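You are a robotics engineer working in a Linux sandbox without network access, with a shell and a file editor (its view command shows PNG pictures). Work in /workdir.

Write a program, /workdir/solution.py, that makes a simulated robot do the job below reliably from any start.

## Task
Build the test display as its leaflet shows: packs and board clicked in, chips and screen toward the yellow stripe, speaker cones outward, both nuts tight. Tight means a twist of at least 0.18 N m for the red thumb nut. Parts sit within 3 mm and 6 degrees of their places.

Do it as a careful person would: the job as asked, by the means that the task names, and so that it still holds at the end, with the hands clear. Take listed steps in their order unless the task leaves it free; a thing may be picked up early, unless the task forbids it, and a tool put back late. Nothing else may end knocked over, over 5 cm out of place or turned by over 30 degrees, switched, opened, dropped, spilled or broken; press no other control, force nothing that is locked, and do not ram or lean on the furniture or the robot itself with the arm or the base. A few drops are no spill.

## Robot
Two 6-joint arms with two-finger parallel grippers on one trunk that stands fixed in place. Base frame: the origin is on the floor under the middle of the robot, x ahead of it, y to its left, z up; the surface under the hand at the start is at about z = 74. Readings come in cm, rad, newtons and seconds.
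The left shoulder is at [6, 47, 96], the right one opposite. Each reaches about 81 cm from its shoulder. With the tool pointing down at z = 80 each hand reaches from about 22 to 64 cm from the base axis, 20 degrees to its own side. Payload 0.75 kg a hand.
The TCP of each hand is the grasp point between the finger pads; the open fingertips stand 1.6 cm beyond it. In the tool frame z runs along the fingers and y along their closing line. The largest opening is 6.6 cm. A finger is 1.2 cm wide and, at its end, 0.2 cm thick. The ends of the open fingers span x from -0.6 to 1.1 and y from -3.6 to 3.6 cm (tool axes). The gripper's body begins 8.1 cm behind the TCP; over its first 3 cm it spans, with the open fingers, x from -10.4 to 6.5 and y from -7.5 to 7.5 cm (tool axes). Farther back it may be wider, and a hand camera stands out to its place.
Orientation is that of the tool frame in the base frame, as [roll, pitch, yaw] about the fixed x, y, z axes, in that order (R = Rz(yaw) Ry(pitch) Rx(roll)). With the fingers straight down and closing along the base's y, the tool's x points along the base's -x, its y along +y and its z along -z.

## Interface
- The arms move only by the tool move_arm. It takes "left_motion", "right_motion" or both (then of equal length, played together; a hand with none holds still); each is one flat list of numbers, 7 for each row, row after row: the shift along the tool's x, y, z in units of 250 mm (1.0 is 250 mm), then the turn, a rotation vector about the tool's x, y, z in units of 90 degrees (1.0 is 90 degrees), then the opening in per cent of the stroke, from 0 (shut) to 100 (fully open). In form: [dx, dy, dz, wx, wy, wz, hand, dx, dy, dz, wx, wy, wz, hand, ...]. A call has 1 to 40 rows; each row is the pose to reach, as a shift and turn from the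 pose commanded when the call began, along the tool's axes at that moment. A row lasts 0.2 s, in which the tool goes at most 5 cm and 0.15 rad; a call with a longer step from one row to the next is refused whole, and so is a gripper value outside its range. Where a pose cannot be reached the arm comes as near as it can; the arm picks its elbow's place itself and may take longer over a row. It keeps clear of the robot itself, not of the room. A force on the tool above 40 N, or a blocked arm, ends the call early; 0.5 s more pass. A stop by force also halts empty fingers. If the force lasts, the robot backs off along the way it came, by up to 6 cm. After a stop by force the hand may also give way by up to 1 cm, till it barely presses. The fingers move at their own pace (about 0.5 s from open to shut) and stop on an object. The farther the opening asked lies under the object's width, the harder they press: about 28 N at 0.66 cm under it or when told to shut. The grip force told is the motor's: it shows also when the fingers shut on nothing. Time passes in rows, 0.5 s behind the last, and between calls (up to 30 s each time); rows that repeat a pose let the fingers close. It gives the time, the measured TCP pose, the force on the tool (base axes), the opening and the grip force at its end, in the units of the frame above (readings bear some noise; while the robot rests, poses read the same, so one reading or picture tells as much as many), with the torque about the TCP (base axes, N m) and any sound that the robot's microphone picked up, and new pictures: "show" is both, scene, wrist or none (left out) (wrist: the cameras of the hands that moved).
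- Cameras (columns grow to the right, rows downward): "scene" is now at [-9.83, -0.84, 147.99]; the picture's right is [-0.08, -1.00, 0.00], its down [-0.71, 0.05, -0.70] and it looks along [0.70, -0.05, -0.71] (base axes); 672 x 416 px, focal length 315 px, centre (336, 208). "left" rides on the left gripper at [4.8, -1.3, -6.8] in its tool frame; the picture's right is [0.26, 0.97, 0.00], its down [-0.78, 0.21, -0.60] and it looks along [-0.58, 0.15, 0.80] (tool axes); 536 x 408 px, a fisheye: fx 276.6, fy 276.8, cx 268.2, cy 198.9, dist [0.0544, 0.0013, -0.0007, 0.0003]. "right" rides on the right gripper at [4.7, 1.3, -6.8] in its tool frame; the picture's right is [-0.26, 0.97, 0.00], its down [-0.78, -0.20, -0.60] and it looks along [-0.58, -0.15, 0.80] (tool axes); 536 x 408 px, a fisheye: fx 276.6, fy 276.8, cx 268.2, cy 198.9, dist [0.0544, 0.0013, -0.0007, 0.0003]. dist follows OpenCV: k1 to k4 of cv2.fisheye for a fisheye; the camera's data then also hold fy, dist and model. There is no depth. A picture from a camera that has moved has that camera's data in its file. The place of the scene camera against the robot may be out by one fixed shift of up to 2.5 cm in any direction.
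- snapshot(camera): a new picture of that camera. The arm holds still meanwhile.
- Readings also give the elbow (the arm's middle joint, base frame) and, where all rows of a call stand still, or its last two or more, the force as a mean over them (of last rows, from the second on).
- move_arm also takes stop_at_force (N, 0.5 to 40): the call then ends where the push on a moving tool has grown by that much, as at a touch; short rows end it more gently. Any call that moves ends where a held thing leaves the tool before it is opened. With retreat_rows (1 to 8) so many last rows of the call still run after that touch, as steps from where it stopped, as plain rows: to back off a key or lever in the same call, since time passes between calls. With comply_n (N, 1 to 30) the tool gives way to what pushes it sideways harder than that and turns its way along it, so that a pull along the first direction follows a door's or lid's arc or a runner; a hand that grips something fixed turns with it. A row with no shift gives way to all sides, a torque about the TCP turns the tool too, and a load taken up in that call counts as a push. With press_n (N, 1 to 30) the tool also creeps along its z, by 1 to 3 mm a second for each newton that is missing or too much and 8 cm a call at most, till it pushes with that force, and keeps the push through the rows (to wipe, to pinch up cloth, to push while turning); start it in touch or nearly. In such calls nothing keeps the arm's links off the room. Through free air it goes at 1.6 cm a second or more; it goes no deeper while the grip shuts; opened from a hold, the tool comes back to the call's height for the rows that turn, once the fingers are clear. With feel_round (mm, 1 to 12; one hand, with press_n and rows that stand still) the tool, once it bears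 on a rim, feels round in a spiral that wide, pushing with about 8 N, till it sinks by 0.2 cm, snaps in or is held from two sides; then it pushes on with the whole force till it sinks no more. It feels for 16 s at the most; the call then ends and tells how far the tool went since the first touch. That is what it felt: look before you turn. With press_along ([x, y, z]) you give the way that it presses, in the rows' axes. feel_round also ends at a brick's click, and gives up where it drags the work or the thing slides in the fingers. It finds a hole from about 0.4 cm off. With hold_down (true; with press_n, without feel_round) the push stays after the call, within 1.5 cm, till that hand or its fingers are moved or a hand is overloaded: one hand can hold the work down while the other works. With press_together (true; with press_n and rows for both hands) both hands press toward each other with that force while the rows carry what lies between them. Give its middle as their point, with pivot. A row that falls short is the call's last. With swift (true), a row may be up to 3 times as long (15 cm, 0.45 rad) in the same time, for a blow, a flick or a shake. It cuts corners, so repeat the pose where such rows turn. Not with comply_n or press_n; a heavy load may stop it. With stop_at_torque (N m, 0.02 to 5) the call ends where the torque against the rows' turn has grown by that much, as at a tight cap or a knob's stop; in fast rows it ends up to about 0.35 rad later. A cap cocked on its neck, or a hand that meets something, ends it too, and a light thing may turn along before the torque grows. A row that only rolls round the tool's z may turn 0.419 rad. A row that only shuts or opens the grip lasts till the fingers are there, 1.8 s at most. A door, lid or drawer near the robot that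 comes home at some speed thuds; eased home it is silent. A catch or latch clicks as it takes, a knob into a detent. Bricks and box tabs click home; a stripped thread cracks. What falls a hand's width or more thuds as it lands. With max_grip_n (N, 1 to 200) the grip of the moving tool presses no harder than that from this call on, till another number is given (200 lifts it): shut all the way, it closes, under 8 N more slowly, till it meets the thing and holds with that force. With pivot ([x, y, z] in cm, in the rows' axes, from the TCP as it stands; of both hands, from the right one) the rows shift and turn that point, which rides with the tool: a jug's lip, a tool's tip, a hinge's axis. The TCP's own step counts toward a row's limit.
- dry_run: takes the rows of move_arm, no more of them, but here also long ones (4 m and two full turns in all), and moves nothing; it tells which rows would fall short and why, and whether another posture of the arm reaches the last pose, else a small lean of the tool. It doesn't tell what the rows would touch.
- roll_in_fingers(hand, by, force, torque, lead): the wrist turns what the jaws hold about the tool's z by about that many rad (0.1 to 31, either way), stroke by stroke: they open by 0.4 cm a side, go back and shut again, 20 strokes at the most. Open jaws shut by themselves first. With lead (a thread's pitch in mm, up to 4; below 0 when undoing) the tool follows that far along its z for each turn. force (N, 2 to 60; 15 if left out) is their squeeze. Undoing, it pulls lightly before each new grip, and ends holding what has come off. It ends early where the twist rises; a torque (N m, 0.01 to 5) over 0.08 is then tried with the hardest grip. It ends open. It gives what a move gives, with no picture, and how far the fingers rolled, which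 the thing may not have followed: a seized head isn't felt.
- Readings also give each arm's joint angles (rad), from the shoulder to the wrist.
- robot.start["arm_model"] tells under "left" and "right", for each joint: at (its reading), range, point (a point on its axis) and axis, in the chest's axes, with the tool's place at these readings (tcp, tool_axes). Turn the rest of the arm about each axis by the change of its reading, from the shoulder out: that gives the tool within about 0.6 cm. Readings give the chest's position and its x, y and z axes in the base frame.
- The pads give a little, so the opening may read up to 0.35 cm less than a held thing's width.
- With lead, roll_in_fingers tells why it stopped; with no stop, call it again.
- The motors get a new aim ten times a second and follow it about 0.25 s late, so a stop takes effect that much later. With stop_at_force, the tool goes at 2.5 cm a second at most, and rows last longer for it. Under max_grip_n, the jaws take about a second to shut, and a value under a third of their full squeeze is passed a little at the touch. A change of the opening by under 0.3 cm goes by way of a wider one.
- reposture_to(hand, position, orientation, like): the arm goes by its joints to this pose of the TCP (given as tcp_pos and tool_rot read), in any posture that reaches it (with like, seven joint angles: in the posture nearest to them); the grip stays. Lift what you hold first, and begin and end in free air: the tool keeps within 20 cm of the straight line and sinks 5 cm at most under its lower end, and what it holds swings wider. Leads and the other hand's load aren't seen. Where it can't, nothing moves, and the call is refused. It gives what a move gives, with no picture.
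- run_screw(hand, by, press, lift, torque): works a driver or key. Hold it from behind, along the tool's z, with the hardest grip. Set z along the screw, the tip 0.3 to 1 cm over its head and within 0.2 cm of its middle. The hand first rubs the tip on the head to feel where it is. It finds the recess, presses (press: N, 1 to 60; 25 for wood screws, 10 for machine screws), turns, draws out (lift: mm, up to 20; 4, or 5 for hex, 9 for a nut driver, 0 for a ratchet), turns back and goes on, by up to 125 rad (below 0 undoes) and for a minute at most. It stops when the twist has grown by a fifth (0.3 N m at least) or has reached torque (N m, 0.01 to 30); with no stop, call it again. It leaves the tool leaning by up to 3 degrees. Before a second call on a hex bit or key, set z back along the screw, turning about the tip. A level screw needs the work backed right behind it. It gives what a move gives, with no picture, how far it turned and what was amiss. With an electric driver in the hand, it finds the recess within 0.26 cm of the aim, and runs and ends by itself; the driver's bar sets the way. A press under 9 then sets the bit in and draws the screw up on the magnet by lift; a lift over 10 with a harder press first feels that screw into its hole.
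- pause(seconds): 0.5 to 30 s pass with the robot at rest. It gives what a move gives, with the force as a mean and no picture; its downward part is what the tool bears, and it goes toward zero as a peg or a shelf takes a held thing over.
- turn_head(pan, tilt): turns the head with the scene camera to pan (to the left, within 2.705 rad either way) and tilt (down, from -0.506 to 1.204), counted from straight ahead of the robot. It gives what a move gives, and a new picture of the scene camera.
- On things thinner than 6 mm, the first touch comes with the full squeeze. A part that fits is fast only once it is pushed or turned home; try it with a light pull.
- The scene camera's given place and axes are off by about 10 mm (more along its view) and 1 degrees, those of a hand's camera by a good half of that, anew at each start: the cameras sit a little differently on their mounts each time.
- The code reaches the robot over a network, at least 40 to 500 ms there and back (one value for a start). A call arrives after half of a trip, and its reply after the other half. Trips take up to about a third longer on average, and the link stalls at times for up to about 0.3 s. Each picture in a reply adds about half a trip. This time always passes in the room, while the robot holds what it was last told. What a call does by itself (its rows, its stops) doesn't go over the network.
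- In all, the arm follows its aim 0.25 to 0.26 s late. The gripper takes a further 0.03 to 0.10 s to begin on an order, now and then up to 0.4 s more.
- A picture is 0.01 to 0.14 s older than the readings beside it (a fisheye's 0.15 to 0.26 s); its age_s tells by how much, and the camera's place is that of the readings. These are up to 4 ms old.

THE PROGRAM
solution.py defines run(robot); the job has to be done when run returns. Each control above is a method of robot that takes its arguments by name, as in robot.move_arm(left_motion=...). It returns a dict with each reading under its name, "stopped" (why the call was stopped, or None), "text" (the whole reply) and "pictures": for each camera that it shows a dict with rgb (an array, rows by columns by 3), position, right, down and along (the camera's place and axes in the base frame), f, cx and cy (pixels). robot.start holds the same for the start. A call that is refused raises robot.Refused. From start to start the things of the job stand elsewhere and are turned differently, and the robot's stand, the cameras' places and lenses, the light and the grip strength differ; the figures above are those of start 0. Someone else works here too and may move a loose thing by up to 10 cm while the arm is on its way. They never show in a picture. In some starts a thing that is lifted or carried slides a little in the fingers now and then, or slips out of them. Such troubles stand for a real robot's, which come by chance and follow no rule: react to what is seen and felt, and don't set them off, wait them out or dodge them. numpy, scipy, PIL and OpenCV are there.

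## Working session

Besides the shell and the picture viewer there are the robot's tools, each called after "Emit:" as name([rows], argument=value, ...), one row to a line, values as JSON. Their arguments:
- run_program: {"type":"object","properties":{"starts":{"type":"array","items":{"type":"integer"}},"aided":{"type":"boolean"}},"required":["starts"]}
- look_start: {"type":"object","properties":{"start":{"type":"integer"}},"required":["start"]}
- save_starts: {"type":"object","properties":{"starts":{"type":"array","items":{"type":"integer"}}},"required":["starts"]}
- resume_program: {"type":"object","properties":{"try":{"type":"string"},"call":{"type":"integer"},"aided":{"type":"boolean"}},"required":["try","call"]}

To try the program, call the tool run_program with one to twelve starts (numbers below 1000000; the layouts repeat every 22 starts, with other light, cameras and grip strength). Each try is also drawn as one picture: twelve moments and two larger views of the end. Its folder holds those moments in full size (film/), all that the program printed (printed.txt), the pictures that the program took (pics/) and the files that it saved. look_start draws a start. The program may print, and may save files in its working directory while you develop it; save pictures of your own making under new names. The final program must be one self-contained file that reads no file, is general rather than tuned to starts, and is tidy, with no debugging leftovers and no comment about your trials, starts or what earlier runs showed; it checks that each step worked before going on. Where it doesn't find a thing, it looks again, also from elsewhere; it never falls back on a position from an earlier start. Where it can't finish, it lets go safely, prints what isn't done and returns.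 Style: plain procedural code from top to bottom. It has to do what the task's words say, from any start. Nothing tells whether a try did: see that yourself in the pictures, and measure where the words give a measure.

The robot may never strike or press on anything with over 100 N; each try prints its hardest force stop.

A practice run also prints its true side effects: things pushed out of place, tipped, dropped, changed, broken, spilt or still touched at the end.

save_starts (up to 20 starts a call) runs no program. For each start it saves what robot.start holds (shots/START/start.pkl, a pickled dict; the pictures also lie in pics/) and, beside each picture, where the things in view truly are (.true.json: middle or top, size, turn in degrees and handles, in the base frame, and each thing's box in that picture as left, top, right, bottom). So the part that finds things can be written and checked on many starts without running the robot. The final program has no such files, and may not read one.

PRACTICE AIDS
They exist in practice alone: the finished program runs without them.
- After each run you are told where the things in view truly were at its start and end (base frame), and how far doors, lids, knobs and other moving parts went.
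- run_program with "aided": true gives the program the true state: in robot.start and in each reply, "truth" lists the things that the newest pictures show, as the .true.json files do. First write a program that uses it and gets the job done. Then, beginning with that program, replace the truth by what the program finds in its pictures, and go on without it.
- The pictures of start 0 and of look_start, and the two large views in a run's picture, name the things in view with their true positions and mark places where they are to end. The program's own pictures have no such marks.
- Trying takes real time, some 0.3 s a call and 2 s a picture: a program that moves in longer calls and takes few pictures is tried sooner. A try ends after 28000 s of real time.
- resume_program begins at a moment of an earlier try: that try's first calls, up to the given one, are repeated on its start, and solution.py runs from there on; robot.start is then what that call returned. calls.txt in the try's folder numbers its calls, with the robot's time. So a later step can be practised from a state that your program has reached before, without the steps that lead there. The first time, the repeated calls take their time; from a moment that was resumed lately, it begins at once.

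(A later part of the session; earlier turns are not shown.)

```bash
cd /workdir; cat tr.sh; grep -n "CHECKPOINT screen" runs/018_start48/trace.txt; awk '/CHECKPOINT screen/{f=1} f' runs/018_start48/trace.txt | cut -c1-220 | head -70
```

```text
#!/bin/bash
# tr.sh RUN [from] [to]
awk -v a=${2:-0} -v b=${3:-99999} '$1>=a && $1<=b' runs/$1/trace.txt | grep -v -E " settle | measure .*\] $| mount | pressed | spots | scene " | cut -c1-${W:-170}
554:505 1060s CHECKPOINT screen real 1483 cpu 61 rss ['191580']
505 1060s CHECKPOINT screen real 1483 cpu 61 rss ['191580']
505 1060s plan lid 11.62 [('left', 35, 1.3, 4.2, 0)]
505 1060s MOVE lid lid left 35 True
507 1064s measure lid left 0.73 366 [2.56 -0.48 -0.23 -0.33 -0.21 -0.25] 
509 1067s measure lid left 0.66 363 [0.50 -0.01 -0.37 -0.06 -0.27 -0.05] 
510 1068s settle 0 [1.00 -0.47 0.12] [0.23 -0.04 -0.03]
511 1070s settle 0 [0.01 1.41 -3.58] [0.41 -0.06 -0.02]
512 1071s settle 1 [0.60 0.98 0.03] [0.25 -0.18 -0.08]
513 1073s gripped 1.35 [0.77 -0.23 -0.64 0.15 0.23 -0.03]
514 1074s lifted 1.35
515 1077s STOPPED stopped in row 9 (left hand): the held thing left the tool; the commanded pose is now the measured one
517 1080s TROUBLE the left arm was stopped: stopped in row 9 (left hand): the held thing left the tool; the commanded pose is now the measured one
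519 1083s FIND AGAIN lid
521 1086s measure lid left 0.11 267 [13.8 9.19 -0.10 0.02 -0.03 4.78] UNSEEN
523 1088s measure lid left 0.30 259 [6.63 0.26 0.08 0.00 -0.01 -11.1] UNSEEN
525 1092s measure lid left 0.11 219 [0.37 -4.01 -0.15 0.01 0.02 5.93] UNSEEN
527 1098s scene lid 0.46 [63.0 -12.6] 84.97
529 1104s measure lid right 0.09 263 [1.18 -7.53 -0.18 -0.02 0.00 3.23] UNSEEN
531 1107s measure lid right 0.36 188 [23.0 -11.0 0.34 0.01 0.04 5.07] 
531 1107s plan lid 8.30 [('right', 42, 1.3, 0.0, 0)]
531 1107s MOVE lid lid right 42 True
533 1111s measure lid right 0.10 319 [0.73 2.29 0.31 -0.55 -0.08 -5.80] UNSEEN
535 1114s measure lid right 0.12 244 [-2.29 3.34 0.01 -0.62 -0.18 5.95] UNSEEN
535 1114s TROUBLE the lid is not where it was
537 1117s FIND AGAIN lid
539 1120s measure lid right 0.28 213 [23.4 -12.3 0.09 0.01 0.01 -0.32] UNSEEN
541 1123s measure lid right 0.35 196 [8.49 -9.85 1.11 0.04 -0.19 0.27] UNSEEN
543 1126s measure lid right 0.09 251 [7.85 -8.91 -0.26 -0.02 0.00 -3.81] UNSEEN
545 1132s scene lid 0.46 [63.0 -12.6] -94.73
547 1138s measure lid right 0.26 220 [38.2 -6.90 0.15 -0.04 0.02 4.32] UNSEEN
549 1141s measure lid right 0.35 187 [22.0 -11.3 -0.04 0.02 0.07 4.69] UNSEEN
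551 1145s measure lid right 0.08 250 [0.45 -3.00 -0.32 0.00 0.05 -3.30] UNSEEN
553 1151s scene lid 0.46 [62.6 -12.1] -95.98
555 1157s measure lid right 0.08 278 [-7.90 -2.02 0.48 -0.03 -0.10 1.61] UNSEEN
557 1160s measure lid right 0.35 186 [25.9 -16.0 0.30 0.01 -0.01 5.54] UNSEEN
559 1164s measure lid right 0.10 258 [-10.6 11.8 -0.01 -0.01 0.03 1.16] UNSEEN
561 1171s scene lid 0.49 [62.9 -12.9] 88.96
563 1177s measure lid right 0.09 262 [1.07 -4.82 0.01 -0.02 -0.02 -0.97] UNSEEN
565 1180s measure lid right 0.33 187 [23.3 -9.62 0.36 0.04 0.01 1.10] UNSEEN
567 1184s measure lid right 0.07 272 [2.59 3.54 -0.21 0.03 0.09 -2.48] UNSEEN
567 1184s plan lid 7.78 [('right', 35, 1.3, 0.0, 0)]
567 1184s MOVE lid lid right 35 True
569 1187s measure lid right 0.10 330 [4.02 -4.25 -0.70 -1.77 0.08 0.30] UNSEEN
571 1190s measure lid right 0.13 294 [8.90 -3.79 -1.00 0.68 0.01 -1.14] UNSEEN
571 1190s TROUBLE the lid is not where it was
573 1193s FIND AGAIN lid
575 1195s measure lid right 0.09 257 [2.49 -5.34 -0.13 -0.00 0.01 -0.67] UNSEEN
577 1199s measure lid right 0.35 187 [22.5 -8.66 0.17 0.06 0.04 1.22] UNSEEN
579 1203s measure lid right 0.09 256 [-1.78 -1.74 -0.04 -0.03 0.00 -6.98] UNSEEN
581 1209s scene lid 0.47 [62.7 -12.6] 85.47
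583 1215s measure lid right 0.09 264 [2.06 -8.25 -0.21 -0.01 0.00 2.60] UNSEEN
585 1218s measure lid right 0.34 187 [25.0 -11.3 0.14 -0.03 0.02 4.18] UNSEEN
587 1222s measure lid right 0.10 254 [3.70 12.5 0.28 0.05 -0.02 -1.77] UNSEEN
589 1228s scene lid 0.47 [62.6 -12.0] 85.06
591 1234s measure lid right 0.09 250 [3.91 -12.3 -0.22 -0.03 -0.01 2.62] UNSEEN
593 1238s measure lid right 0.34 187 [25.3 -16.2 0.44 -0.01 -0.01 4.60] UNSEEN
595 1242s measure lid right 0.11 262 [-9.52 10.5 -0.06 -0.02 0.04 0.04] UNSEEN
597 1248s scene lid 0.48 [63.0 -13.1] 86.07
599 1254s measure lid right 0.10 266 [1.24 -4.18 0.00 -0.05 -0.03 2.53] UNSEEN
601 1257s measure lid right 0.33 187 [23.4 -8.09 0.13 -0.07 0.05 3.41] UNSEEN
603 1261s measure lid right 0.08 271 [1.06 5.17 -0.14 -0.00 0.03 0.52] UNSEEN
603 1261s plan lid 7.91 [('right', 35, 1.3, 0.0, 0)]
603 1261s MOVE lid lid right 35 True
605 1264s measure lid right 0.10 329 [3.21 -3.62 -0.81 -0.55 0.10 2.67] UNSEEN
607 1267s measure lid right 0.14 293 [7.88 -2.60 -0.68 0.17 0.06 1.17] UNSEEN
607 1267s TROUBLE the lid is not where it was
609 1270s FIND AGAIN lid
611 1273s measure lid right 0.09 258 [1.32 -2.85 -0.10 0.00 0.00 2.20] UNSEEN
613 1276s measure lid right 0.36 188 [22.5 -7.82 0.45 -0.02 0.04 3.69] 
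613 1276s plan lid 8.25 [('right', 42, 1.3, 0.0, 0)]
```

View /workdir/runs/018_start48/film.png

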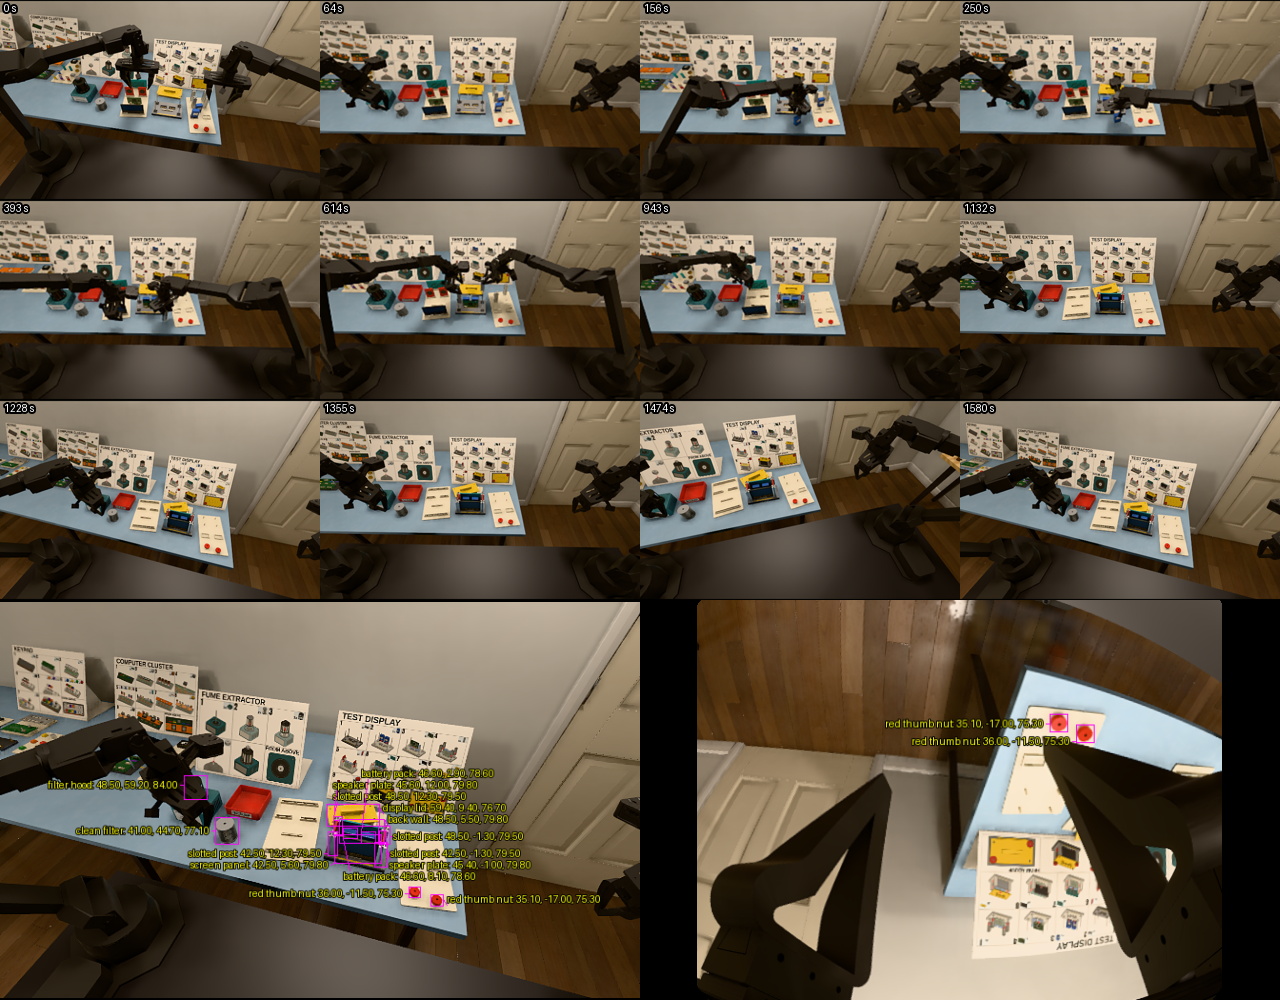

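```bash
cd /workdir && cat src/j_find.py src/i_look.py
```

```text
# ----------------------------------------------------------------------------------------------
# Finding things
# ----------------------------------------------------------------------------------------------
TINTS = {"pack": BLUE, "nut": RED}
TABLE_TINT = np.float32([0.69, 1.0, 1.34])
DECK_SHADOW = 24.0  # up to here the robot's deck may hide the table from the scene camera


def overview(job, attempt):
    """A picture of the scene camera with the arms out of the way."""
    for arm in job.arms.values():
        park(job, arm)
    pan, tilt = ((0.0, 0.85), (0.25, 0.75), (-0.25, 0.95))[attempt % 3]
    view = make_view(order(job, "turn_head", pan=pan, tilt=tilt)["pictures"]["scene"])
    view.T = pose(job.scene_shift) @ view.T
    return view


def search_table(job, view, group, known):
    """Puts a flat thing, with what stands in it, where it fits the scene picture best; gives the fit's score."""
    level, rated, best = group[0].T[2, 3], [], (0.0, group[0].T)
    for y in (-30, 0, 30):
        grid = np.array(list(itertools.product(np.arange(-22, 22.1), np.arange(-15, 15), [0])))
        centre = np.array([43, y, level])
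        grid = grid[[all(box_distance(apply(inv(t.T), [centre + p]) * [1, 1, 0], t.shape) > 3 for t in known) for p in grid]]
        for yaw in np.arange(0, 360, 9) * DEG if len(grid) else ():
            carry_along(group, pose(centre, rot(EZ * yaw)))
            scores = sweep(view, group, [view.table], grid, 2.0)
            rated.append((scores.max(), pose(centre + grid[scores.argmax()], rot(EZ * yaw))))
    for _, T in sorted(rated, key=lambda r: -r[0])[:8]:
        carry_along(group, T)
        score = fit(view, group, known + [view.table], freedom([0.7, 0.7, 0], [0, 0, 4]), T[:3, 3]).score
        best = max(best, (score, group[0].T), key=lambda r: r[0])
    carry_along(group, best[1])
    trace("scene", group[0].name, best[0], best[1][:2, 3], heading(best[1]) / DEG)
    return best[0]


def without_cast(light):
    """Takes the camera's colour cast out of a picture by the table's pale blue."""
    r, g, b = np.moveaxis(light, 2, 0)
    table = light[(b > 1.15 * r) & (b < 1.8 * g) & (b < 0.93) & (g < 0.93) & (g > 0.12)]
    return light * TABLE_TINT / np.median(table / table[:, 1:2], 0) if len(table) > 500 else light


def tint_map(view, colour):
    """From -1 to 1 for each pixel: how surely it is of the packs' blue or the nuts' red, glare or not."""
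    r, g, b = np.moveaxis(without_cast(view.light), 2, 0)
    if colour == BLUE:
        return np.clip((np.minimum(b - 2.1 * g + 1.1 * r, b - r) / (b + 0.02) - 0.21) / 0.08, -1, 1)
    return np.clip((np.minimum(r - 3 * g + 2 * b, r - b) / (r + 0.03) - 0.3) / 0.2, -1, 1)


def evidence(job, view, colour):
    """For each pixel: what speaks for the colour, for a dark and for a pale face, and how far known things are."""
    height, width = view.rgb.shape[:2]
    pixels = np.stack(np.meshgrid(np.arange(0.5, width, 2), np.arange(0.5, height, 2)), -1).reshape(-1, 2)
    depth, _, known, _ = cast(view.T[:3, 3], rays_of(view, pixels), in_the_way(job, view, []))
    depth, taken = (cv2.resize(np.float32(a).reshape(height // 2, -1), (width, height), interpolation=cv2.INTER_NEAREST)
                    for a in (depth * in_picture(view, pixels, 1), (known == colour).all(1)))
    tint = tint_map(view, colour)
    bright = view.light.max(2)
    pale = np.clip(bright / np.percentile(view.light, 85) / 0.3, 0, 2) - 1
    hole = 1 - bright / (cv2.morphologyEx(bright, cv2.MORPH_CLOSE, np.ones((9, 9))) + 0.01)
    other = np.maximum(tint_map(view, RED if colour == BLUE else BLUE), 0)
    faces = [np.minimum(tint, 1 - cv2.dilate(taken, np.ones((5, 5)))),
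             np.minimum(-tint, -pale) if colour == BLUE else 8 * hole * (tint > 0), np.minimum(-tint, pale * 0.5)]
    return Record(view=view, faces=np.float32(faces * (1 - other)).reshape(3, -1), depth=depth.ravel())


@functools.cache
def skin_of(kind):
    """Points spread over a part, about its middle: their normals, areas and faces (coloured, dark or pale)."""
    form, pieces = SHAPES[kind], []
    spacing = form.radius / 9
    for way in np.vstack([np.eye(3), -np.eye(3)]):
        spans = [np.linspace(-h, h, 2 * int(2 * h / spacing) + 3)[1::2] * (w == 0) for h, w in zip(form.high - form.middle, way)]
        rays = unit(np.unique(list(itertools.product(*spans)), axis=0) - way * 900)
        distance, owner, colour, normal = cast(form.middle + way * 900, rays, [thing(kind, form, np.eye(4))])
        keep = (owner == 0) & (normal @ way > np.abs(normal).max(1) - 1e-3)
        area = (form.high - form.low)[way == 0].prod() / len(rays)
        face = np.where((colour == TINTS[kind]).all(1), 0, np.where(colour.max(1) < 100, 1, 2))
        pieces.append([a[keep] for a in (way * 900 + rays * distance[:, None], normal * area / np.maximum(normal @ way, 0.5)[:, None], face)])
    return [np.concatenate(p) for p in zip(*pieces)]


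def look_up(clue, points):
    """The pixel of each point, and whether it is in plain view."""
    height, width = clue.view.rgb.shape[:2]
    pixels = np.rint(project(clue.view, points)).astype(int)
    index = np.clip(pixels[..., 1], 0, height - 1) * width + np.clip(pixels[..., 0], 0, width - 1)
    return index, np.linalg.norm(points - clue.view.T[:3, 3], axis=-1) < clue.depth[index] + 0.4


def likeness(clues, kind, places, turns):
    """For each pose of a part's middle: the area that shows as it should less the area that doesn't, and both together."""
    local, normals, faces = skin_of(kind)
    points, normals = places[:, None] + local @ turns.transpose(0, 2, 1), normals @ turns.transpose(0, 2, 1)
    score = whole = 0
    for clue in clues:
        index, free = look_up(clue, points)
        area = np.maximum((normals * unit(clue.view.T[:3, 3] - points)).sum(2), 0) * free
        score, whole = score + (area * clue.faces[faces, index]).sum(1), whole + area.sum(1)
    low = points[..., 2].min(1) - TABLE_TOP
    return score - whole * (np.maximum(-low, 0) + np.maximum(low - 1.3, 0)) * 0.3, whole


def resting_turns(kind):
    tips = [EY * tip for tip in range(0, 91, 15)] + [EX * 90] * (kind == "pack")
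    return np.array([rot(EZ * yaw * DEG) @ rot(tip * DEG) for tip in tips for yaw in range(0, 360, 15)])


def search_loose(job, views, kind, around, reach):
    """The part of this kind that best explains the patches of its colour in all the views, or None."""
    clues, dice = [evidence(job, view, TINTS[kind]) for view in views], np.random.default_rng(0)
    steps = np.arange(-reach, reach, 0.5)
    spots = np.array(list(itertools.product(steps + around[0], steps + around[1], TABLE_TOP + np.arange(0.8, 4.5, 0.6))))
    votes = np.array([clue.faces[0, index] * free for clue in clues for index, free in [look_up(clue, spots)]])
    spots = spots[(votes.sum(0) > 1.5) & (votes.min(0) > -0.5) & (spots[:, 0] < job.back + 2)]
    if not len(spots):
        return None
    turns = dice.choice(resting_turns(kind), 4000)
    places = dice.choice(spots, 4000) * [1, 1, 0] + dice.normal(size=(4000, 3)) * 0.3
    places[:, 2] += TABLE_TOP + 0.5 - (skin_of(kind)[0] @ turns[:, 2].T).min(0)
    scores = np.concatenate([likeness(clues, kind, p, R)[0] for p, R in zip(np.split(places, 10), np.split(turns, 10))])
    for keep, size in [(60, 1.0)] * 3 + [(25, 0.6)] * 4 + [(10, 0.35)] * 4 + [(3, 0.15)] * 4:
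        best, rows = np.argsort(-scores)[:keep], np.arange(keep)
        jitter = dice.normal(size=(400 // keep, keep, 6)) * dice.random((400 // keep, keep, 1)) * size * np.repeat([0.5, 0.25], 3)
        jitter[0] = 0
        places = (places[best] + jitter[..., :3]).reshape(-1, 3)
        turns = Rotation.from_rotvec(jitter[..., 3:].reshape(-1, 3)).as_matrix() @ np.tile(turns[best], (400 // keep, 1, 1))
        scores, whole = likeness(clues, kind, places, turns)
        best = scores.reshape(-1, keep).argmax(0) * keep + rows
        places, turns, scores, whole = places[best], turns[best], scores[best], whole[best]
    best = scores.argmax()
    part = thing(kind, SHAPES[kind], pose(places[best], turns[best]) @ pose(-SHAPES[kind].middle))
    trace("loose", kind, scores[best] / whole[best], whole[best], places[best], lean(part.T) / DEG, heading(part.T) / DEG)
    return set_to_rest(job, part) if scores[best] > 0.3 * whole[best] and whole[best] > 1.5 * part.shape.radius ** 2 else None


def set_to_rest(job, part):
    """A part that seems nearly upright stands upright, most likely on the table or the tray, and none is sunk into them."""
    if lean(part.T) < (20 if part.name == "nut" else 10) * DEG:
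        part.T = pose(middle(part), rot(EZ * heading(part.T))) @ pose(-part.shape.middle)
        level = min((TABLE_TOP, TABLE_TOP + STOCK_LEVEL), key=lambda z: abs(z - part.T[2, 3]))
        if abs(level - part.T[2, 3]) < 0.3:
            part.T[2, 3] = level
    points = apply(part.T, np.vstack([s.points for s in part.shape.solids]))
    over_tray = (np.abs(apply(inv(job.tray.T), points)) < job.tray.shape.high - 0.6)[:, :2].all(1)
    part.T[2, 3] += max((TABLE_TOP + STOCK_LEVEL * over_tray - points[:, 2]).max(), 0)
    return part


def find_loose(job, kinds, around):
    """Looks for the packs and nuts that are missing, near a place and then farther off; tells whether all are found."""
    def missing(kind):
        return sum(t.name == kind for t in job.things) < 2

    for offset in ((0, 0), (-7, 0), (0, 12), (0, -12), (-8, 24), (-8, -24), (10, 0)):
        target, views = np.r_[around[:2] + offset, TABLE_TOP + 1], []
        arm = nearest_arm(job, target)
        park(job, other_arm(job, arm))
        for distance, swing, dip in ((31, -45, 55), (29, -10, 40), (29, 0, 72), (31, 35, 50)):
            if look_from(job, arm, target, distance, swing, dip):
                views.append(take_view(job, arm))
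        for kind in kinds:
            while missing(kind) and len(views) > 1 and (part := search_loose(job, views, kind, target, 18)):
                job.things.append(part)
        if not any(missing(kind) for kind in kinds):
            return True
    return False


def inspect(job, item, slide, twist):
    """Measures a flat thing with what stands in it, or an upright part, from near by; tells whether it was seen."""
    arm = nearest_arm(job, middle(item))
    park(job, other_arm(job, arm))
    if item is job.base:
        jostle_base(job, slide, twist)
    else:
        attend(job, item, freedom([slide, slide, 0.05], [0.2, 0.2, twist]))
    return any(look_from(job, arm, middle(item), 31, swing, dip) and measure(job, take_view(job, arm), item, 0.35)
               for swing, dip in ((0, 55), (-35, 45), (30, 65)))


def bare_spots(job, view):
    """The places in front of the base where the picture shows nothing but table."""
    def colours(points):
        return np.log(pixel_values(view.light, project(view, points)) + 0.01)

    near = colours(apply(job.base.T, [(-6.5, y, 0) for y in range(-7, 8)]))
    ring = np.array([(r * np.cos(a), r * np.sin(a), 0) for r in (1.2, 2.6) for a in np.arange(8) * np.pi / 4])
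    spots = [np.r_[job.base.T[:2, 3] + (x, y), TABLE_TOP] for x, ys in ((-10.6, range(-12, 13, 4)), (-8.8, (-4, 0, 4))) for y in ys]
    rings = [spot + ring for spot in spots]
    changes = [colours(points[points[:, 0] > min(DECK_SHADOW, points[:, 0].max() - 0.1)]) - np.median(near, 0) for points in rings]
    return [spot for spot, change in zip(spots, changes) if np.abs(change).max() < 0.9 and np.ptp(change, axis=1).max() < 0.35]


def survey(job):
    """Finds the kit and learns the errors of both arms; tells whether that worked."""
    for attempt in range(3):
        view, job.things, scores = overview(job, attempt), [], []
        for name, level in (("base", 0), ("rack", 0), ("tray", 0), ("lid", LID_LEVEL)):
            carrier = thing(name, SHAPES[name], shift(z=TABLE_TOP + level))
            group = [carrier] + [thing(part, SHAPES[part], carrier.T @ shift(x, y, STOCK_LEVEL), carrier) for part, x, y in STOCK.get(name, [])]
            scores.append(search_table(job, view, group, job.things))
            job.things += group
        job.base, rack, job.tray, lid = (t for t in job.things if t.home is None)
        job.back, seeming = job.base.T[0, 3] + 22, job.base.T
        jostle_base(job, 1.5, 2.0)
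        if min(scores) > 0.3 and all(park(job, other_arm(job, arm)) or calibrate(job, arm) for arm in job.arms.values()):
            view.T = job.base.T @ inv(seeming) @ view.T
            job.back, job.spots = job.base.T[0, 3] + 22, bare_spots(job, view)
            trace("SPOTS", len(job.spots))
            if all(inspect(job, item, 0.9, 3.0) for item in (job.tray, lid, rack)):
                return find_loose(job, ("pack", "nut"), middle(job.tray)) or any(t.name == "pack" for t in job.things)
    return False


def find_again(job, item):
    """Looks for a thing that is not where it was thought to be; tells whether it is found."""
    trace("FIND AGAIN", item.name)
    if item.name in TINTS:
        job.things, job.part = [t for t in job.things if t is not item], None
        return find_loose(job, [item.name], middle(item))
    if inspect(job, item, 0.8, 6.0):
        return True
    group = group_of(job, item.home or item)
    for attempt in range(3):
        view = overview(job, attempt)
        others = [t for t in job.things if not among(t, group) and t.name not in TINTS and not holder_of(job, t)]
        if search_table(job, view, group, others) > 0.3 and inspect(job, group[0], 0.9, 3.0):
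            return True
    return False


# ----------------------------------------------------------------------------------------------
# Looking with the hands' cameras
# ----------------------------------------------------------------------------------------------
BACKDROP = shape([box((-50, 50), (-50, 50), (30, 31), GREY, False), box((-31, -30), (-50, 50), (-50, 50), GREY, False)])


def place_view(job, view, T=None):
    """Puts a hand camera's view, and the hands that show in it, where the tool is, or at the tool pose T."""
    arm, other = view.arm, other_arm(job, view.arm)
    T, width = (tool_of(arm), round(arm.width, 2)) if T is None else (T, 6.6)
    view.T, view.hands = T @ mount_of(arm), [thing("fingers", form, T) for form in finger_shapes(width)]
    view.hands.append(hand_thing(other, tool_of(other), other.width))


def take_view(job, arm):
    view = make_view(order(job, "snapshot", camera=arm.name)["pictures"][arm.name])
    view.arm = arm
    place_view(job, view)
    return view


def in_the_way(job, view, wanted):
    return [t for t in job.things if not among(t, wanted)] + view.hands + [view.table]


def fit_in(job, view, wanted, ways, pivot, riders=(), search=4):
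    result = fit(view, wanted, in_the_way(job, view, wanted), ways, pivot, riders, search)
    show(job, view, wanted, result)
    return result


def learn_mount(job, view):
    """Refines the camera's mount from the outline of the empty fingers."""
    response, ways = doubt_in_view(job, view.arm, view.arm)
    tips, behind = view.hands[0], thing("backdrop", BACKDROP, tool_of(view.arm))
    result = fit(view, [tips], [behind], ways, tips.T[:3, 3], search=6)
    trace("mount", view.arm.name, result.score, result.count, ways @ result.values * [10, 10, 10, 57, 57, 57])
    if result.score > 0.55:
        learn(job, response, ways, result, 60)
    place_view(job, view)


def measure(job, view, item, least=0.42):
    """Learns from where the base, or the part being worked on, shows in a view; tells whether it was seen."""
    response, ways = doubt_in_view(job, view.arm, item)
    wanted, riders = group_of(job, item), []
    if item is job.base:
        wanted = [t for t in wanted if t.name != "post" and t is not job.part]
        riders = [t for t in job.things if not among(t, wanted) and not holder_of(job, t)] + [view.table]
    starts = [t.T for t in wanted + riders]
    result = fit_in(job, view, wanted, ways, item.T[:3, 3], riders, 6 if norm(ways[:3]) > 0.4 else 3)
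    for t, T in zip(wanted + riders, starts):
        t.T = T
    seen = result.score > least and result.count > (100 if item is job.base else 15)
    trace("measure", item.name, view.arm.name, result.score, int(result.count), ways @ result.values * [10, 10, 10, 57, 57, 57], "" if seen else "UNSEEN")
    if seen:
        learn(job, response, ways, result, 120 if item is job.base else 25)
        place_view(job, view)
    return seen


def viewpoint(arm, target, distance, swing, dip):
    """The tool's pose with the camera looking at the target, from the shoulder's side but for the swing."""
    azimuth = np.arctan2(*(target - SHOULDER[arm.name])[1::-1]) + swing * DEG * SIDE[arm.name]
    along = rot(EZ * azimuth) @ rot(EY * dip * DEG) @ EX
    right = rot(EZ * azimuth) @ EY
    return pose(target - along * distance, np.column_stack([right, np.cross(along, right), along])) @ inv(mount_of(arm))


def is_open(job, arm, T, avoid):
    hand = hand_thing(arm, T, 6.6)
    return strain(arm, T) < 3 and room_for(job, hand, arm=arm) >= 2.5 and all(distance_between(hand, t, 4.0) >= 4.0 for t in avoid)


def look_from(job, arm, target, distance, swing, dip):
    """Brings the camera to the free viewpoint that comes nearest to the wish; tells whether there was one."""
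    wishes = itertools.product((0, 3, 6, 10, 15), (0, 15, -15, 30, -30), (0, 8, -8, 16, -16, 25))
    for further, aside, steeper in sorted(wishes, key=lambda w: (w[0] / 5) ** 2 + (w[1] / 20) ** 2 + (w[2] / 10) ** 2):
        T = viewpoint(arm, np.asarray(target, float), distance + further, swing + aside, min(dip + steeper, 88))
        if is_open(job, arm, T, ()):
            travel(job, arm, T, 100)
            return True
    return False


def look_at(job, arm, item, target, dips, avoid=(), rank=0):
    """Brings the camera to where it sees the most of a thing (with rank: to another such place); tells whether it could."""
    view, rated = Record(**vars(arm.lens), arm=arm), []
    for swing, dip in itertools.product(range(-45, 46, 15), dips):
        poses = (viewpoint(arm, target, distance, swing, dip) for distance in (21, 24, 28, 34, 42, 50))
        T = next((T for T in poses if is_open(job, arm, T, avoid)), None)
        if T is not None:
            place_view(job, view, T)
            seen = edge_marks(view, [item], in_the_way(job, view, [item])).weight.sum()
            rated.append((seen / (1 + 0.1 * strain(arm, T) + (swing / 100) ** 2), T))
    rated.sort(key=lambda r: -r[0])
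    if rated:
        travel(job, arm, rated[min(3 * rank, len(rated) - 1)][1], 100)
    return bool(rated)


def park(job, arm):
    s = SIDE[arm.name]
    T = tool_pose((24, -s * 36, 103), s * 25 * DEG, 10 * DEG)
    if norm(gap(tool_of(arm), T)[:3]) > 4:
        travel(job, arm, T, None if arm.held else 100)


def nearest_arm(job, point):
    return min((arm for arm in job.arms.values() if not arm.held), key=lambda arm: norm(point - SHOULDER[arm.name]))


def calibrate(job, arm):
    """Learns the arm's errors from views of the base; tells whether enough of them were good."""
    good = 0
    for distance, swing, dip in ((32, -25, 50), (27, 25, 65), (27, 0, 35), (25, -45, 65), (28, 40, 45), (30, -10, 60), (36, 10, 50)):
        if good < 4 and look_from(job, arm, apply(job.base.T, (0, 0, 5)), distance, swing, dip):
            view = take_view(job, arm)
            if good < 2:
                learn_mount(job, view)
            before = job.base.T[:3, 3]
            good += measure(job, view, job.base)
            shift_all(job, job.base.T[:3, 3] - before)
    return good >= 3


def shift_all(job, step):
    """Corrects the scene camera's place, and with it all that was seen from there but the base."""
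    job.scene_shift = job.scene_shift + step
    for item in job.things:
        if not among(item, group_of(job, job.base)):
            item.T = pose(step) @ item.T
```

```bash
cd /workdir && cat src/d_vision.py src/e_calib.py
```

```text
# ----------------------------------------------------------------------------------------------
# Pictures, and fitting the shapes' edges to them
# ----------------------------------------------------------------------------------------------
OPPONENT = np.float32([[0.5, 1.0, 0.5], [0.9, -1.0, 0.5], [0.2, 0.0, -1.0]])  # brightness, red, yellow
OPPONENT[:, 1:] *= 1.5
WHITENESS = 1.6


def make_view(picture):
    T = pose(picture["position"], np.column_stack([picture["right"], picture["down"], picture["along"]]))
    U, _, V = np.linalg.svd(T[:3, :3])
    T[:3, :3] = U @ V
    rgb = np.asarray(picture["rgb"], np.float32)
    return Record(T=T, rgb=rgb, light=cv2.GaussianBlur((rgb / 255) ** 2.2, (0, 0), 0.6), slopes={},
                  focal=np.array([picture["f"], picture.get("fy", picture["f"])]),
                  centre=np.array([picture["cx"], picture["cy"]]) - 0.5, dist=picture.get("dist"),
                  hands=[], table=thing("table", TABLE, np.eye(4)))


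def bend(view, angle):
    a2, k = angle * angle, view.dist
    return angle * (1 + a2 * (k[0] + a2 * (k[1] + a2 * (k[2] + a2 * k[3]))))


def project(view, points):
    local = (np.asarray(points, float) - view.T[:3, 3]) @ view.T[:3, :3]
    if view.dist is None:
        return local[..., :2] / np.maximum(local[..., 2:], 1e-3) * view.focal + view.centre
    r = np.maximum(np.linalg.norm(local[..., :2], axis=-1, keepdims=True), 1e-9)
    return local[..., :2] / r * bend(view, np.minimum(np.arctan2(r, local[..., 2:]), 1.7)) * view.focal + view.centre


def rays_of(view, pixels):
    xy = (np.asarray(pixels, float) - view.centre) / view.focal
    r = np.maximum(np.linalg.norm(xy, axis=-1, keepdims=True), 1e-9)
    angle = np.arctan(r) if view.dist is None else r
    if view.dist is not None:
        for _ in range(6):
            angle = angle * r / bend(view, angle)
    return np.concatenate([xy / r * np.sin(angle), np.cos(angle)], -1) @ view.T[:3, :3].T


def on_level(view, pixels, z):
    rays = rays_of(view, pixels)
    return view.T[:3, 3] + rays * (z - view.T[2, 3]) / np.minimum(rays[..., 2:], -1e-3)


def in_picture(view, pixels, margin=4):
    height, width = view.rgb.shape[:2]
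    inside = (pixels.min(-1) > margin) & (pixels[..., 0] < width - margin) & (pixels[..., 1] < height - margin)
    return inside & (np.linalg.norm(pixels - view.centre, axis=-1) < (1e4 if view.dist is None else 315))


def pixel_values(image, pixels):
    flat = pixels.reshape(-1, 2).astype(np.float32)
    flat = np.vstack([flat, np.zeros((-len(flat) % 512, 2), np.float32)]).reshape(-1, 512, 2)
    values = cv2.remap(image, flat, None, cv2.INTER_LINEAR, borderMode=cv2.BORDER_REPLICATE)
    return values.reshape(flat.shape[0] * 512, -1)[:pixels.size // 2].reshape(*pixels.shape[:-1], -1)


def pixel_shifts(view, points):
    """How each point's pixel moves as the point moves: N x 2 x 3."""
    here = project(view, points)
    return here, np.stack([(project(view, points + e * 1e-3) - here) * 1e3 for e in np.eye(3)], -1)


def lit(colour, normal, rays):
    """The colour that a face shows; the screen mirrors the pale room where it is seen at a slant."""
    plain = colour * (0.66 + 0.34 * np.maximum(normal[:, 2:], 0) + 0.12 * np.minimum(normal[:, 2:], 0))
    glossy = (colour == GLASS).all(1) | (colour == NAVY).all(1)
    glare = (glossy * (1 - np.abs((normal * rays).sum(1))) ** 5)[:, None]
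    return (plain ** 2.2 + glare * 200 ** 2.2) ** 0.4545


def edge_marks(view, wanted, others, spacing=4.0):
    """Points on the visible edges of the wanted things, with the step in colour expected across each."""
    eye, parts = view.T[:3, 3], []
    for index, item in enumerate(wanted):
        edges = item.shape.edges
        sight = apply(inv(item.T), eye) - edges[:, :3]
        first, second = (sight * edges[:, 6:9]).sum(1) > 0, (sight * edges[:, 9:]).sum(1) > 0
        edges = edges[(first != second) | (first & ((edges[:, 6:9] * edges[:, 9:]).sum(1) < 0.8))]
        ends = project(view, apply(item.T, edges[:, :6].reshape(-1, 2, 3)))
        length = np.minimum(np.linalg.norm(ends[:, 1] - ends[:, 0], axis=1), 600) / spacing
        count = np.floor(length + (np.arange(len(edges)) * 0.618) % 1).astype(int)
        which = np.repeat(np.arange(len(edges)), count)
        share = (np.arange(len(which)) - np.repeat(np.cumsum(count) - count, count) + 0.5) / count[which]
        along = edges[which, 3:6] - edges[which, :3]
        local = edges[which, :3] + along * share[:, None]
        parts.append((np.full(len(which), index), local, apply(item.T, local), unit(along) @ item.T[:3, :3].T))
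    owner, local, points, along = (np.concatenate(p) for p in zip(*parts))
    pixels, shifts = pixel_shifts(view, points)
    keep = in_picture(view, pixels)
    owner, local, points, along, pixels, shifts = (a[keep] for a in (owner, local, points, along, pixels, shifts))
    across = unit(np.einsum("nij,nj->ni", shifts, along))[:, ::-1] * [1, -1]
    sides = np.array([-0.5, 0.5, -1.8, 1.8])[:, None, None]
    rays = rays_of(view, pixels + sides * across).reshape(-1, 3)
    distance, hit, colour, normal = cast(eye, rays, wanted + others)
    shade = (lit(colour, normal, rays) @ OPPONENT).reshape(4, -1, 3)
    level = shade[..., 0].mean(0) / WHITENESS + 30
    distance, hit, normal = distance.reshape(4, -1), hit.reshape(4, -1), normal.reshape(4, -1, 3)
    behind = distance - np.linalg.norm(points - eye, axis=1)
    seen = ((hit[:2] == owner) & (np.abs(behind[:2]) < 0.3)).any(0) & (behind[:2].min(0) > -0.4)
    seen &= ~((hit[2:] != owner) & (behind[2:] < -0.6)).any(0)
    step = (shade[1] + shade[3] - shade[0] - shade[2]) / 2 / level[:, None]
    size = np.linalg.norm(step, axis=1)
    crease = ((normal[0] * normal[1]).sum(1) < 0.8) | (np.abs(behind[0] - behind[1]) > 1.0)
    sure = (np.linalg.norm(shade[1] - shade[0], axis=1) > 0.2 * level) & (size > 0.2)
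    keep = seen & (sure | crease)
    weight = np.where(sure, np.clip(size * 1.6, 0.5, 1.0), 0.35)
    return Record(owner=owner[keep], local=local[keep], across=across[keep], step=unit(step[keep]), sure=sure[keep],
                  weight=weight[keep])


def strength(slope, step, sure):
    """How well a slope in colour (last axis) tells of the expected edge, from 0 to 1."""
    size = np.sqrt((slope * slope).sum(-1)) + 1e-6
    agreed = np.maximum((slope * step).sum(-1), 0)
    value = np.where(sure, agreed * agreed / size, size)
    return value, value * value / (value * value + 0.05 ** 2)


def slope_image(view, blur):
    if blur not in view.slopes:
        image = cv2.GaussianBlur(view.rgb @ OPPONENT, (0, 0), blur)
        level = (image[..., :1] / WHITENESS + 25) / (blur / 1.3)
        view.slopes[blur] = np.concatenate([np.gradient(image, axis=1) / level, np.gradient(image, axis=0) / level],
                                           2).reshape(-1, 6)
    return view.slopes[blur]


def freedom(slide, twist, axes=None):
    """How far a pose may be off: one column for each way, shifts in cm and turns in degrees about the axes."""
    axes = np.eye(3) if axes is None else axes[:3, :3]
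    columns = np.kron(np.eye(2), axes) * np.r_[np.broadcast_to(slide, 3), np.broadcast_to(twist, 3) * DEG]
    return columns[:, np.abs(columns).sum(0) > 0]


def mark_points(wanted, marks):
    frames = np.array([item.T for item in wanted])[marks.owner]
    return np.einsum("nij,nj->ni", frames[:, :3, :3], marks.local) + frames[:, :3, 3]


def some_marks(marks, count):
    return np.unique(np.linspace(0, len(marks.owner) - 1, count).astype(int))


def edge_score(view, pixels, marks, pick, blur):
    """How well the picked marks lie on edges, for each of many sets of their pixels."""
    height, width = view.rgb.shape[:2]
    spots = np.rint(pixels).astype(int)
    slopes = slope_image(view, blur)[np.clip(spots[..., 1], 0, height - 1) * width + np.clip(spots[..., 0], 0, width - 1)]
    across = marks.across[pick].astype(np.float32)
    slope = slopes[..., :3] * across[:, :1] + slopes[..., 3:] * across[:, 1:]
    return strength(slope * 0.6, marks.step[pick].astype(np.float32), marks.sure[pick])[1] @ marks.weight[pick] / marks.weight[pick].sum()


def sweep(view, wanted, others, shifts, blur):
    """How well the things would fit the picture at each of the shifts."""
    marks = edge_marks(view, wanted, others)
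    if len(marks.owner) < 8:
        return np.zeros(len(shifts))
    pick = some_marks(marks, 140)
    return edge_score(view, project(view, mark_points(wanted, marks)[pick] + shifts[:, None]), marks, pick, blur)


def hunt(view, pixels, motion, marks, count):
    """Searches the likely values for the few that lay the marks on edges."""
    pick = some_marks(marks, 260)
    pixels, motion, weight = pixels[pick], motion[pick], marks.weight[pick] / marks.weight[pick].sum()
    rows = np.einsum("ni,nik->nk", marks.across[pick], motion)
    power, ways = np.linalg.eigh(rows.T @ (rows * weight[:, None]))
    power = np.sqrt(np.maximum(power, 1e-9))
    dice = np.random.default_rng(0)

    def rate(values, blur):
        spots = pixels + (values @ motion.reshape(-1, len(power)).T).reshape(len(values), -1, 2)
        return edge_score(view, spots, marks, pick, blur) - 0.006 * (values * values).sum(1)

    tries = int(np.clip(np.prod(np.maximum(power / 1.2, 1)) * 3, 100, 2500))
    values = np.vstack([np.zeros(len(power)), (dice.normal(size=(tries, len(power))) * 1.2 * (power > 1.2)) @ ways.T])
    for blur, keep, reach in ((3.0, 6 * count, 3.0), (3.0, 4 * count, 2.0), (2.0, 3 * count, 1.5), (2.0, count, 0.0)):
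        order = np.argsort(-np.concatenate([rate(v, blur) for v in np.array_split(values, len(values) // 300 + 1)]))
        places, best = values[order] @ ways * power, []
        free = np.ones(len(order), bool)
        while len(best) < keep and free.any():
            best.append(np.argmax(free))
            free &= np.linalg.norm(places - places[best[-1]], axis=1) > 3.0
        values = values[order[best]]
        if reach:
            jitter = dice.normal(size=(20, len(values), len(power))) * np.minimum(0.6 * reach / power, 0.5) @ ways.T
            values = np.vstack([values, (values + jitter).reshape(-1, len(power))])
    return values


def snap(view, pixels, motion, marks, values, reaches):
    """Moves the values till the marks lie on the nearest fitting edges; also gives each mark's quality."""
    offsets = np.arange(-7, 7.1, 0.5)
    along = marks.across[:, ::-1] * [1, -1]
    line = pixels[:, None] + offsets[:, None] * marks.across[:, None]
    light = sum(pixel_values(view.light, line + k * along[:, None]) for k in (-1.2, 0, 1.2)) / 3
    profile = 255 * light ** 0.4545 @ OPPONENT
    slope = profile[:, 2:] - profile[:, :-2]
    level = (profile[:, 2:, 0] + profile[:, :-2, 0]) / 2 / WHITENESS + 25
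    value, _ = strength(255 * (light[:, 2:] - light[:, :-2]) @ OPPONENT, marks.step[:, None], marks.sure[:, None])
    _, score = strength(slope / level[..., None], marks.step[:, None], marks.sure[:, None])
    before, here, after = value[:, :-2], value[:, 1:-1], value[:, 2:]
    score = score[:, 1:-1] * ((here >= before) & (here > after))
    spots = offsets[2:-2] + 0.25 * np.clip((after - before) / np.maximum(2 * here - before - after, 1e-6), -1, 1)
    rows, change = np.einsum("ni,nik->nk", marks.across, motion), np.zeros(len(values))
    for reach in reaches:
        pull = score * np.exp(-0.5 * ((spots - (rows @ change)[:, None]) / reach) ** 2)
        best = pull.argmax(1)[:, None]
        weight = np.take_along_axis(pull, best, 1)[:, 0] * marks.weight / max(reach, 1.0) ** 2
        information = rows.T @ (rows * weight[:, None]) + np.eye(len(values))
        change = np.linalg.solve(information, rows.T @ (weight * np.take_along_axis(spots, best, 1)[:, 0]) - values)
    quality = (score * np.exp(-0.5 * (spots - (rows @ change)[:, None]) ** 2)).max(1)
    return values + change, quality, information


def fit(view, wanted, others, ways, pivot, riders=(), search=4):
    """Moves the wanted things and their riders together, turning about the pivot, till their edges lie on the picture's."""
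    starts = [(item, item.T) for item in [*wanted, *riders]]

    def displace(values):
        step = ways @ values
        for item, T in starts:
            item.T = pose(pivot + step[:3], rot(step[3:])) @ pose(-pivot) @ T

    def motion():
        points = mark_points(wanted, marks)
        pixels, shifts = pixel_shifts(view, points)
        return pixels, np.concatenate([shifts, np.cross((points - pivot)[:, None], shifts)], 2) @ ways

    values = np.zeros(ways.shape[1])
    nothing = Record(score=0.0, count=0.0, values=values, spread=np.eye(len(values)))
    marks, rated = edge_marks(view, wanted, others), []
    if len(marks.owner) < 8:
        return nothing
    for values in hunt(view, *motion(), marks, search):
        for reaches in ((3, 3, 2, 2), (2, 1.5, 1, 1)):
            displace(values)
            values, quality, _ = snap(view, *motion(), marks, values, reaches)
        rated.append((np.average(quality, weights=marks.weight) - 0.004 * values @ values, values))
    values = max(rated, key=lambda r: r[0])[1]
    for reaches in ((2.5, 2, 1.5, 1), (1.2, 1, 0.8, 0.8)):
        displace(values)
        marks = edge_marks(view, wanted, others, 3.0)
        if len(marks.owner) < 8:
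            return nothing
        values, quality, information = snap(view, *motion(), marks, values, reaches)
    displace(values)
    return Record(score=float(np.average(quality, weights=marks.weight)), count=float(marks.weight.sum()), values=values,
                  spread=np.linalg.inv(information), marks=marks, quality=quality)


# ----------------------------------------------------------------------------------------------
# What is not known exactly, in one Kalman filter. For each arm: six joint offsets, a shift of the
# shoulder, the camera's mount, and an error of the present posture. Then the loose base's place on
# the table, and the pose of the part being worked on (in the hand's frame while it is held)
# ----------------------------------------------------------------------------------------------
POSTURE_DOUBT = np.r_[[0.07] * 3, [0.16 * DEG] * 3]
ARM_DOUBT = np.r_[np.array([2.0, 0.8, 0.8, 2.0, 2.0, 2.2]) * DEG, 1.5, 1.5, 0.5, [0.45] * 3, [0.45 * DEG] * 3, POSTURE_DOUBT]
SPAN = {"left": np.arange(0, 21), "right": np.arange(21, 42)}
BASE, PART, UNKNOWNS = np.arange(42, 45), np.arange(45, 51), 51
ON_TABLE = np.eye(6)[:, [0, 1, 5]]


def make_arm(hand, reply):
    T = read_pose(reply, hand)
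    q = inverse(hand, T)
    lens = make_view(reply["pictures"][hand])
    return Record(name=hand, errors=np.zeros(21), q=q, aim=q, play=np.zeros(6), load=np.zeros(6), opening=100.0,
                  width=reply[hand + "_gripper_width"], lens=lens, mount=inv(T) @ lens.T, held=None, grip=None)


def make_job(robot):
    return Record(robot=robot, arms={hand: make_arm(hand, robot.start) for hand in HANDS}, things=[], seated={}, done=[],
                  doubt=np.diag(np.r_[ARM_DOUBT, ARM_DOUBT, np.zeros(9)] ** 2), base=None, part=None, back=200.0,
                  tray=None, spots=[], scene_shift=np.zeros(3), heard="")


def group_of(job, carrier):
    return [carrier] + [t for t in job.things if t.home is carrier]


def other_arm(job, arm):
    return job.arms["left" if arm.name == "right" else "right"]


def holder_of(job, part):
    return next((arm for arm in job.arms.values() if arm.held is part), None)


def tool_at(arm, q, errors=None):
    errors = arm.errors if errors is None else errors
    return nudge(pose(errors[6:9]) @ forward(arm.name, q + errors[:6])[0], errors[15:])


def tool_of(arm):
    return tool_at(arm, arm.q)


def joints_for(arm, T):
    return inverse(arm.name, pose(-arm.errors[6:9]) @ nudge(T, -arm.errors[15:])) - arm.errors[:6]


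def mount_of(arm, errors=None):
    return nudge(arm.mount, (arm.errors if errors is None else errors)[9:15])


def loosen(job, span, ways, keep=1.0):
    """Adds to the doubt about some unknowns, keeping a share of what was known of them."""
    job.doubt[span] *= keep
    job.doubt[:, span] *= keep
    job.doubt[np.ix_(span, span)] += ways @ ways.T


def note_posture(job, arm, q):
    keep = np.exp(-norm(q - arm.q) / 0.9)
    arm.q, arm.errors = q, np.r_[arm.errors[:15], arm.errors[15:] * keep]
    loosen(job, SPAN[arm.name][15:], np.diag(POSTURE_DOUBT) * np.sqrt(1 - keep * keep), keep)
    if arm.held:
        arm.held.T = tool_of(arm) @ arm.grip


def jostle_base(job, slide, twist):
    loosen(job, BASE, np.diag([slide, slide, twist * DEG]))


def attend(job, part, ways, pivot=None):
    """Makes this the part being worked on; it may be off by the ways, turning about the pivot."""
    holder = holder_of(job, part)
    origin = (holder.grip if holder else part.T)[:3, 3]
    lever = np.zeros(3) if pivot is None else origin - pivot
    job.part = part
    loosen(job, PART, np.vstack([ways[:3] + np.cross(ways[3:].T, lever).T, ways[3:]]), 0.0)


def pose_if(job, item, step):
    """Where a thing or a hand would be if the unknowns were changed by the step."""
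    def tool(arm):
        return tool_at(arm, arm.q, arm.errors + step[SPAN[arm.name]])

    if item.name in HANDS:
        return tool(item)
    if item is job.base:
        return nudge(item.T, ON_TABLE @ step[BASE])
    holder = holder_of(job, item)
    return tool(holder) @ nudge(holder.grip, step[PART]) if holder else nudge(item.T, step[PART])


def doubt_in_view(job, arm, item):
    """How a thing's seeming pose in the arm's camera answers to the unknowns, and the ways in which it may be off."""
    def seen(step):
        return camera @ inv(pose_if(job, arm, step) @ mount_of(arm, arm.errors + step[SPAN[arm.name]])) @ pose_if(job, item, step)

    camera = tool_of(arm) @ mount_of(arm)
    here = seen(np.zeros(UNKNOWNS))
    response = np.array([gap(here, seen(step)) for step in np.eye(UNKNOWNS) * 1e-4]).T * 1e4
    return response, np.linalg.cholesky(response @ job.doubt @ response.T + np.diag([0.01] * 3 + [0.03 * DEG] * 3) ** 2)


def learn(job, response, ways, result, worth):
    """Updates the unknowns from a fit, which counts for so many independent marks at the most."""
    information, share = np.linalg.inv(result.spread), min(1.0, worth / result.count)
    spread = np.linalg.inv(share * information + (1 - share) * np.eye(6))
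    gain = job.doubt @ response.T @ np.linalg.inv(ways).T
    step = gain @ spread @ information @ result.values * share
    job.doubt = job.doubt - gain @ (np.eye(6) - spread) @ gain.T
    carry_along([t for t in group_of(job, job.base) if t is not job.part], nudge(job.base.T, ON_TABLE @ step[BASE]))
    if job.part and not holder_of(job, job.part):
        carry_along(group_of(job, job.part), nudge(job.part.T, step[PART]))
    for arm in job.arms.values():
        arm.errors = arm.errors + step[SPAN[arm.name]]
        if arm.held:
            arm.grip = nudge(arm.grip, step[PART])
            arm.held.T = tool_of(arm) @ arm.grip
```

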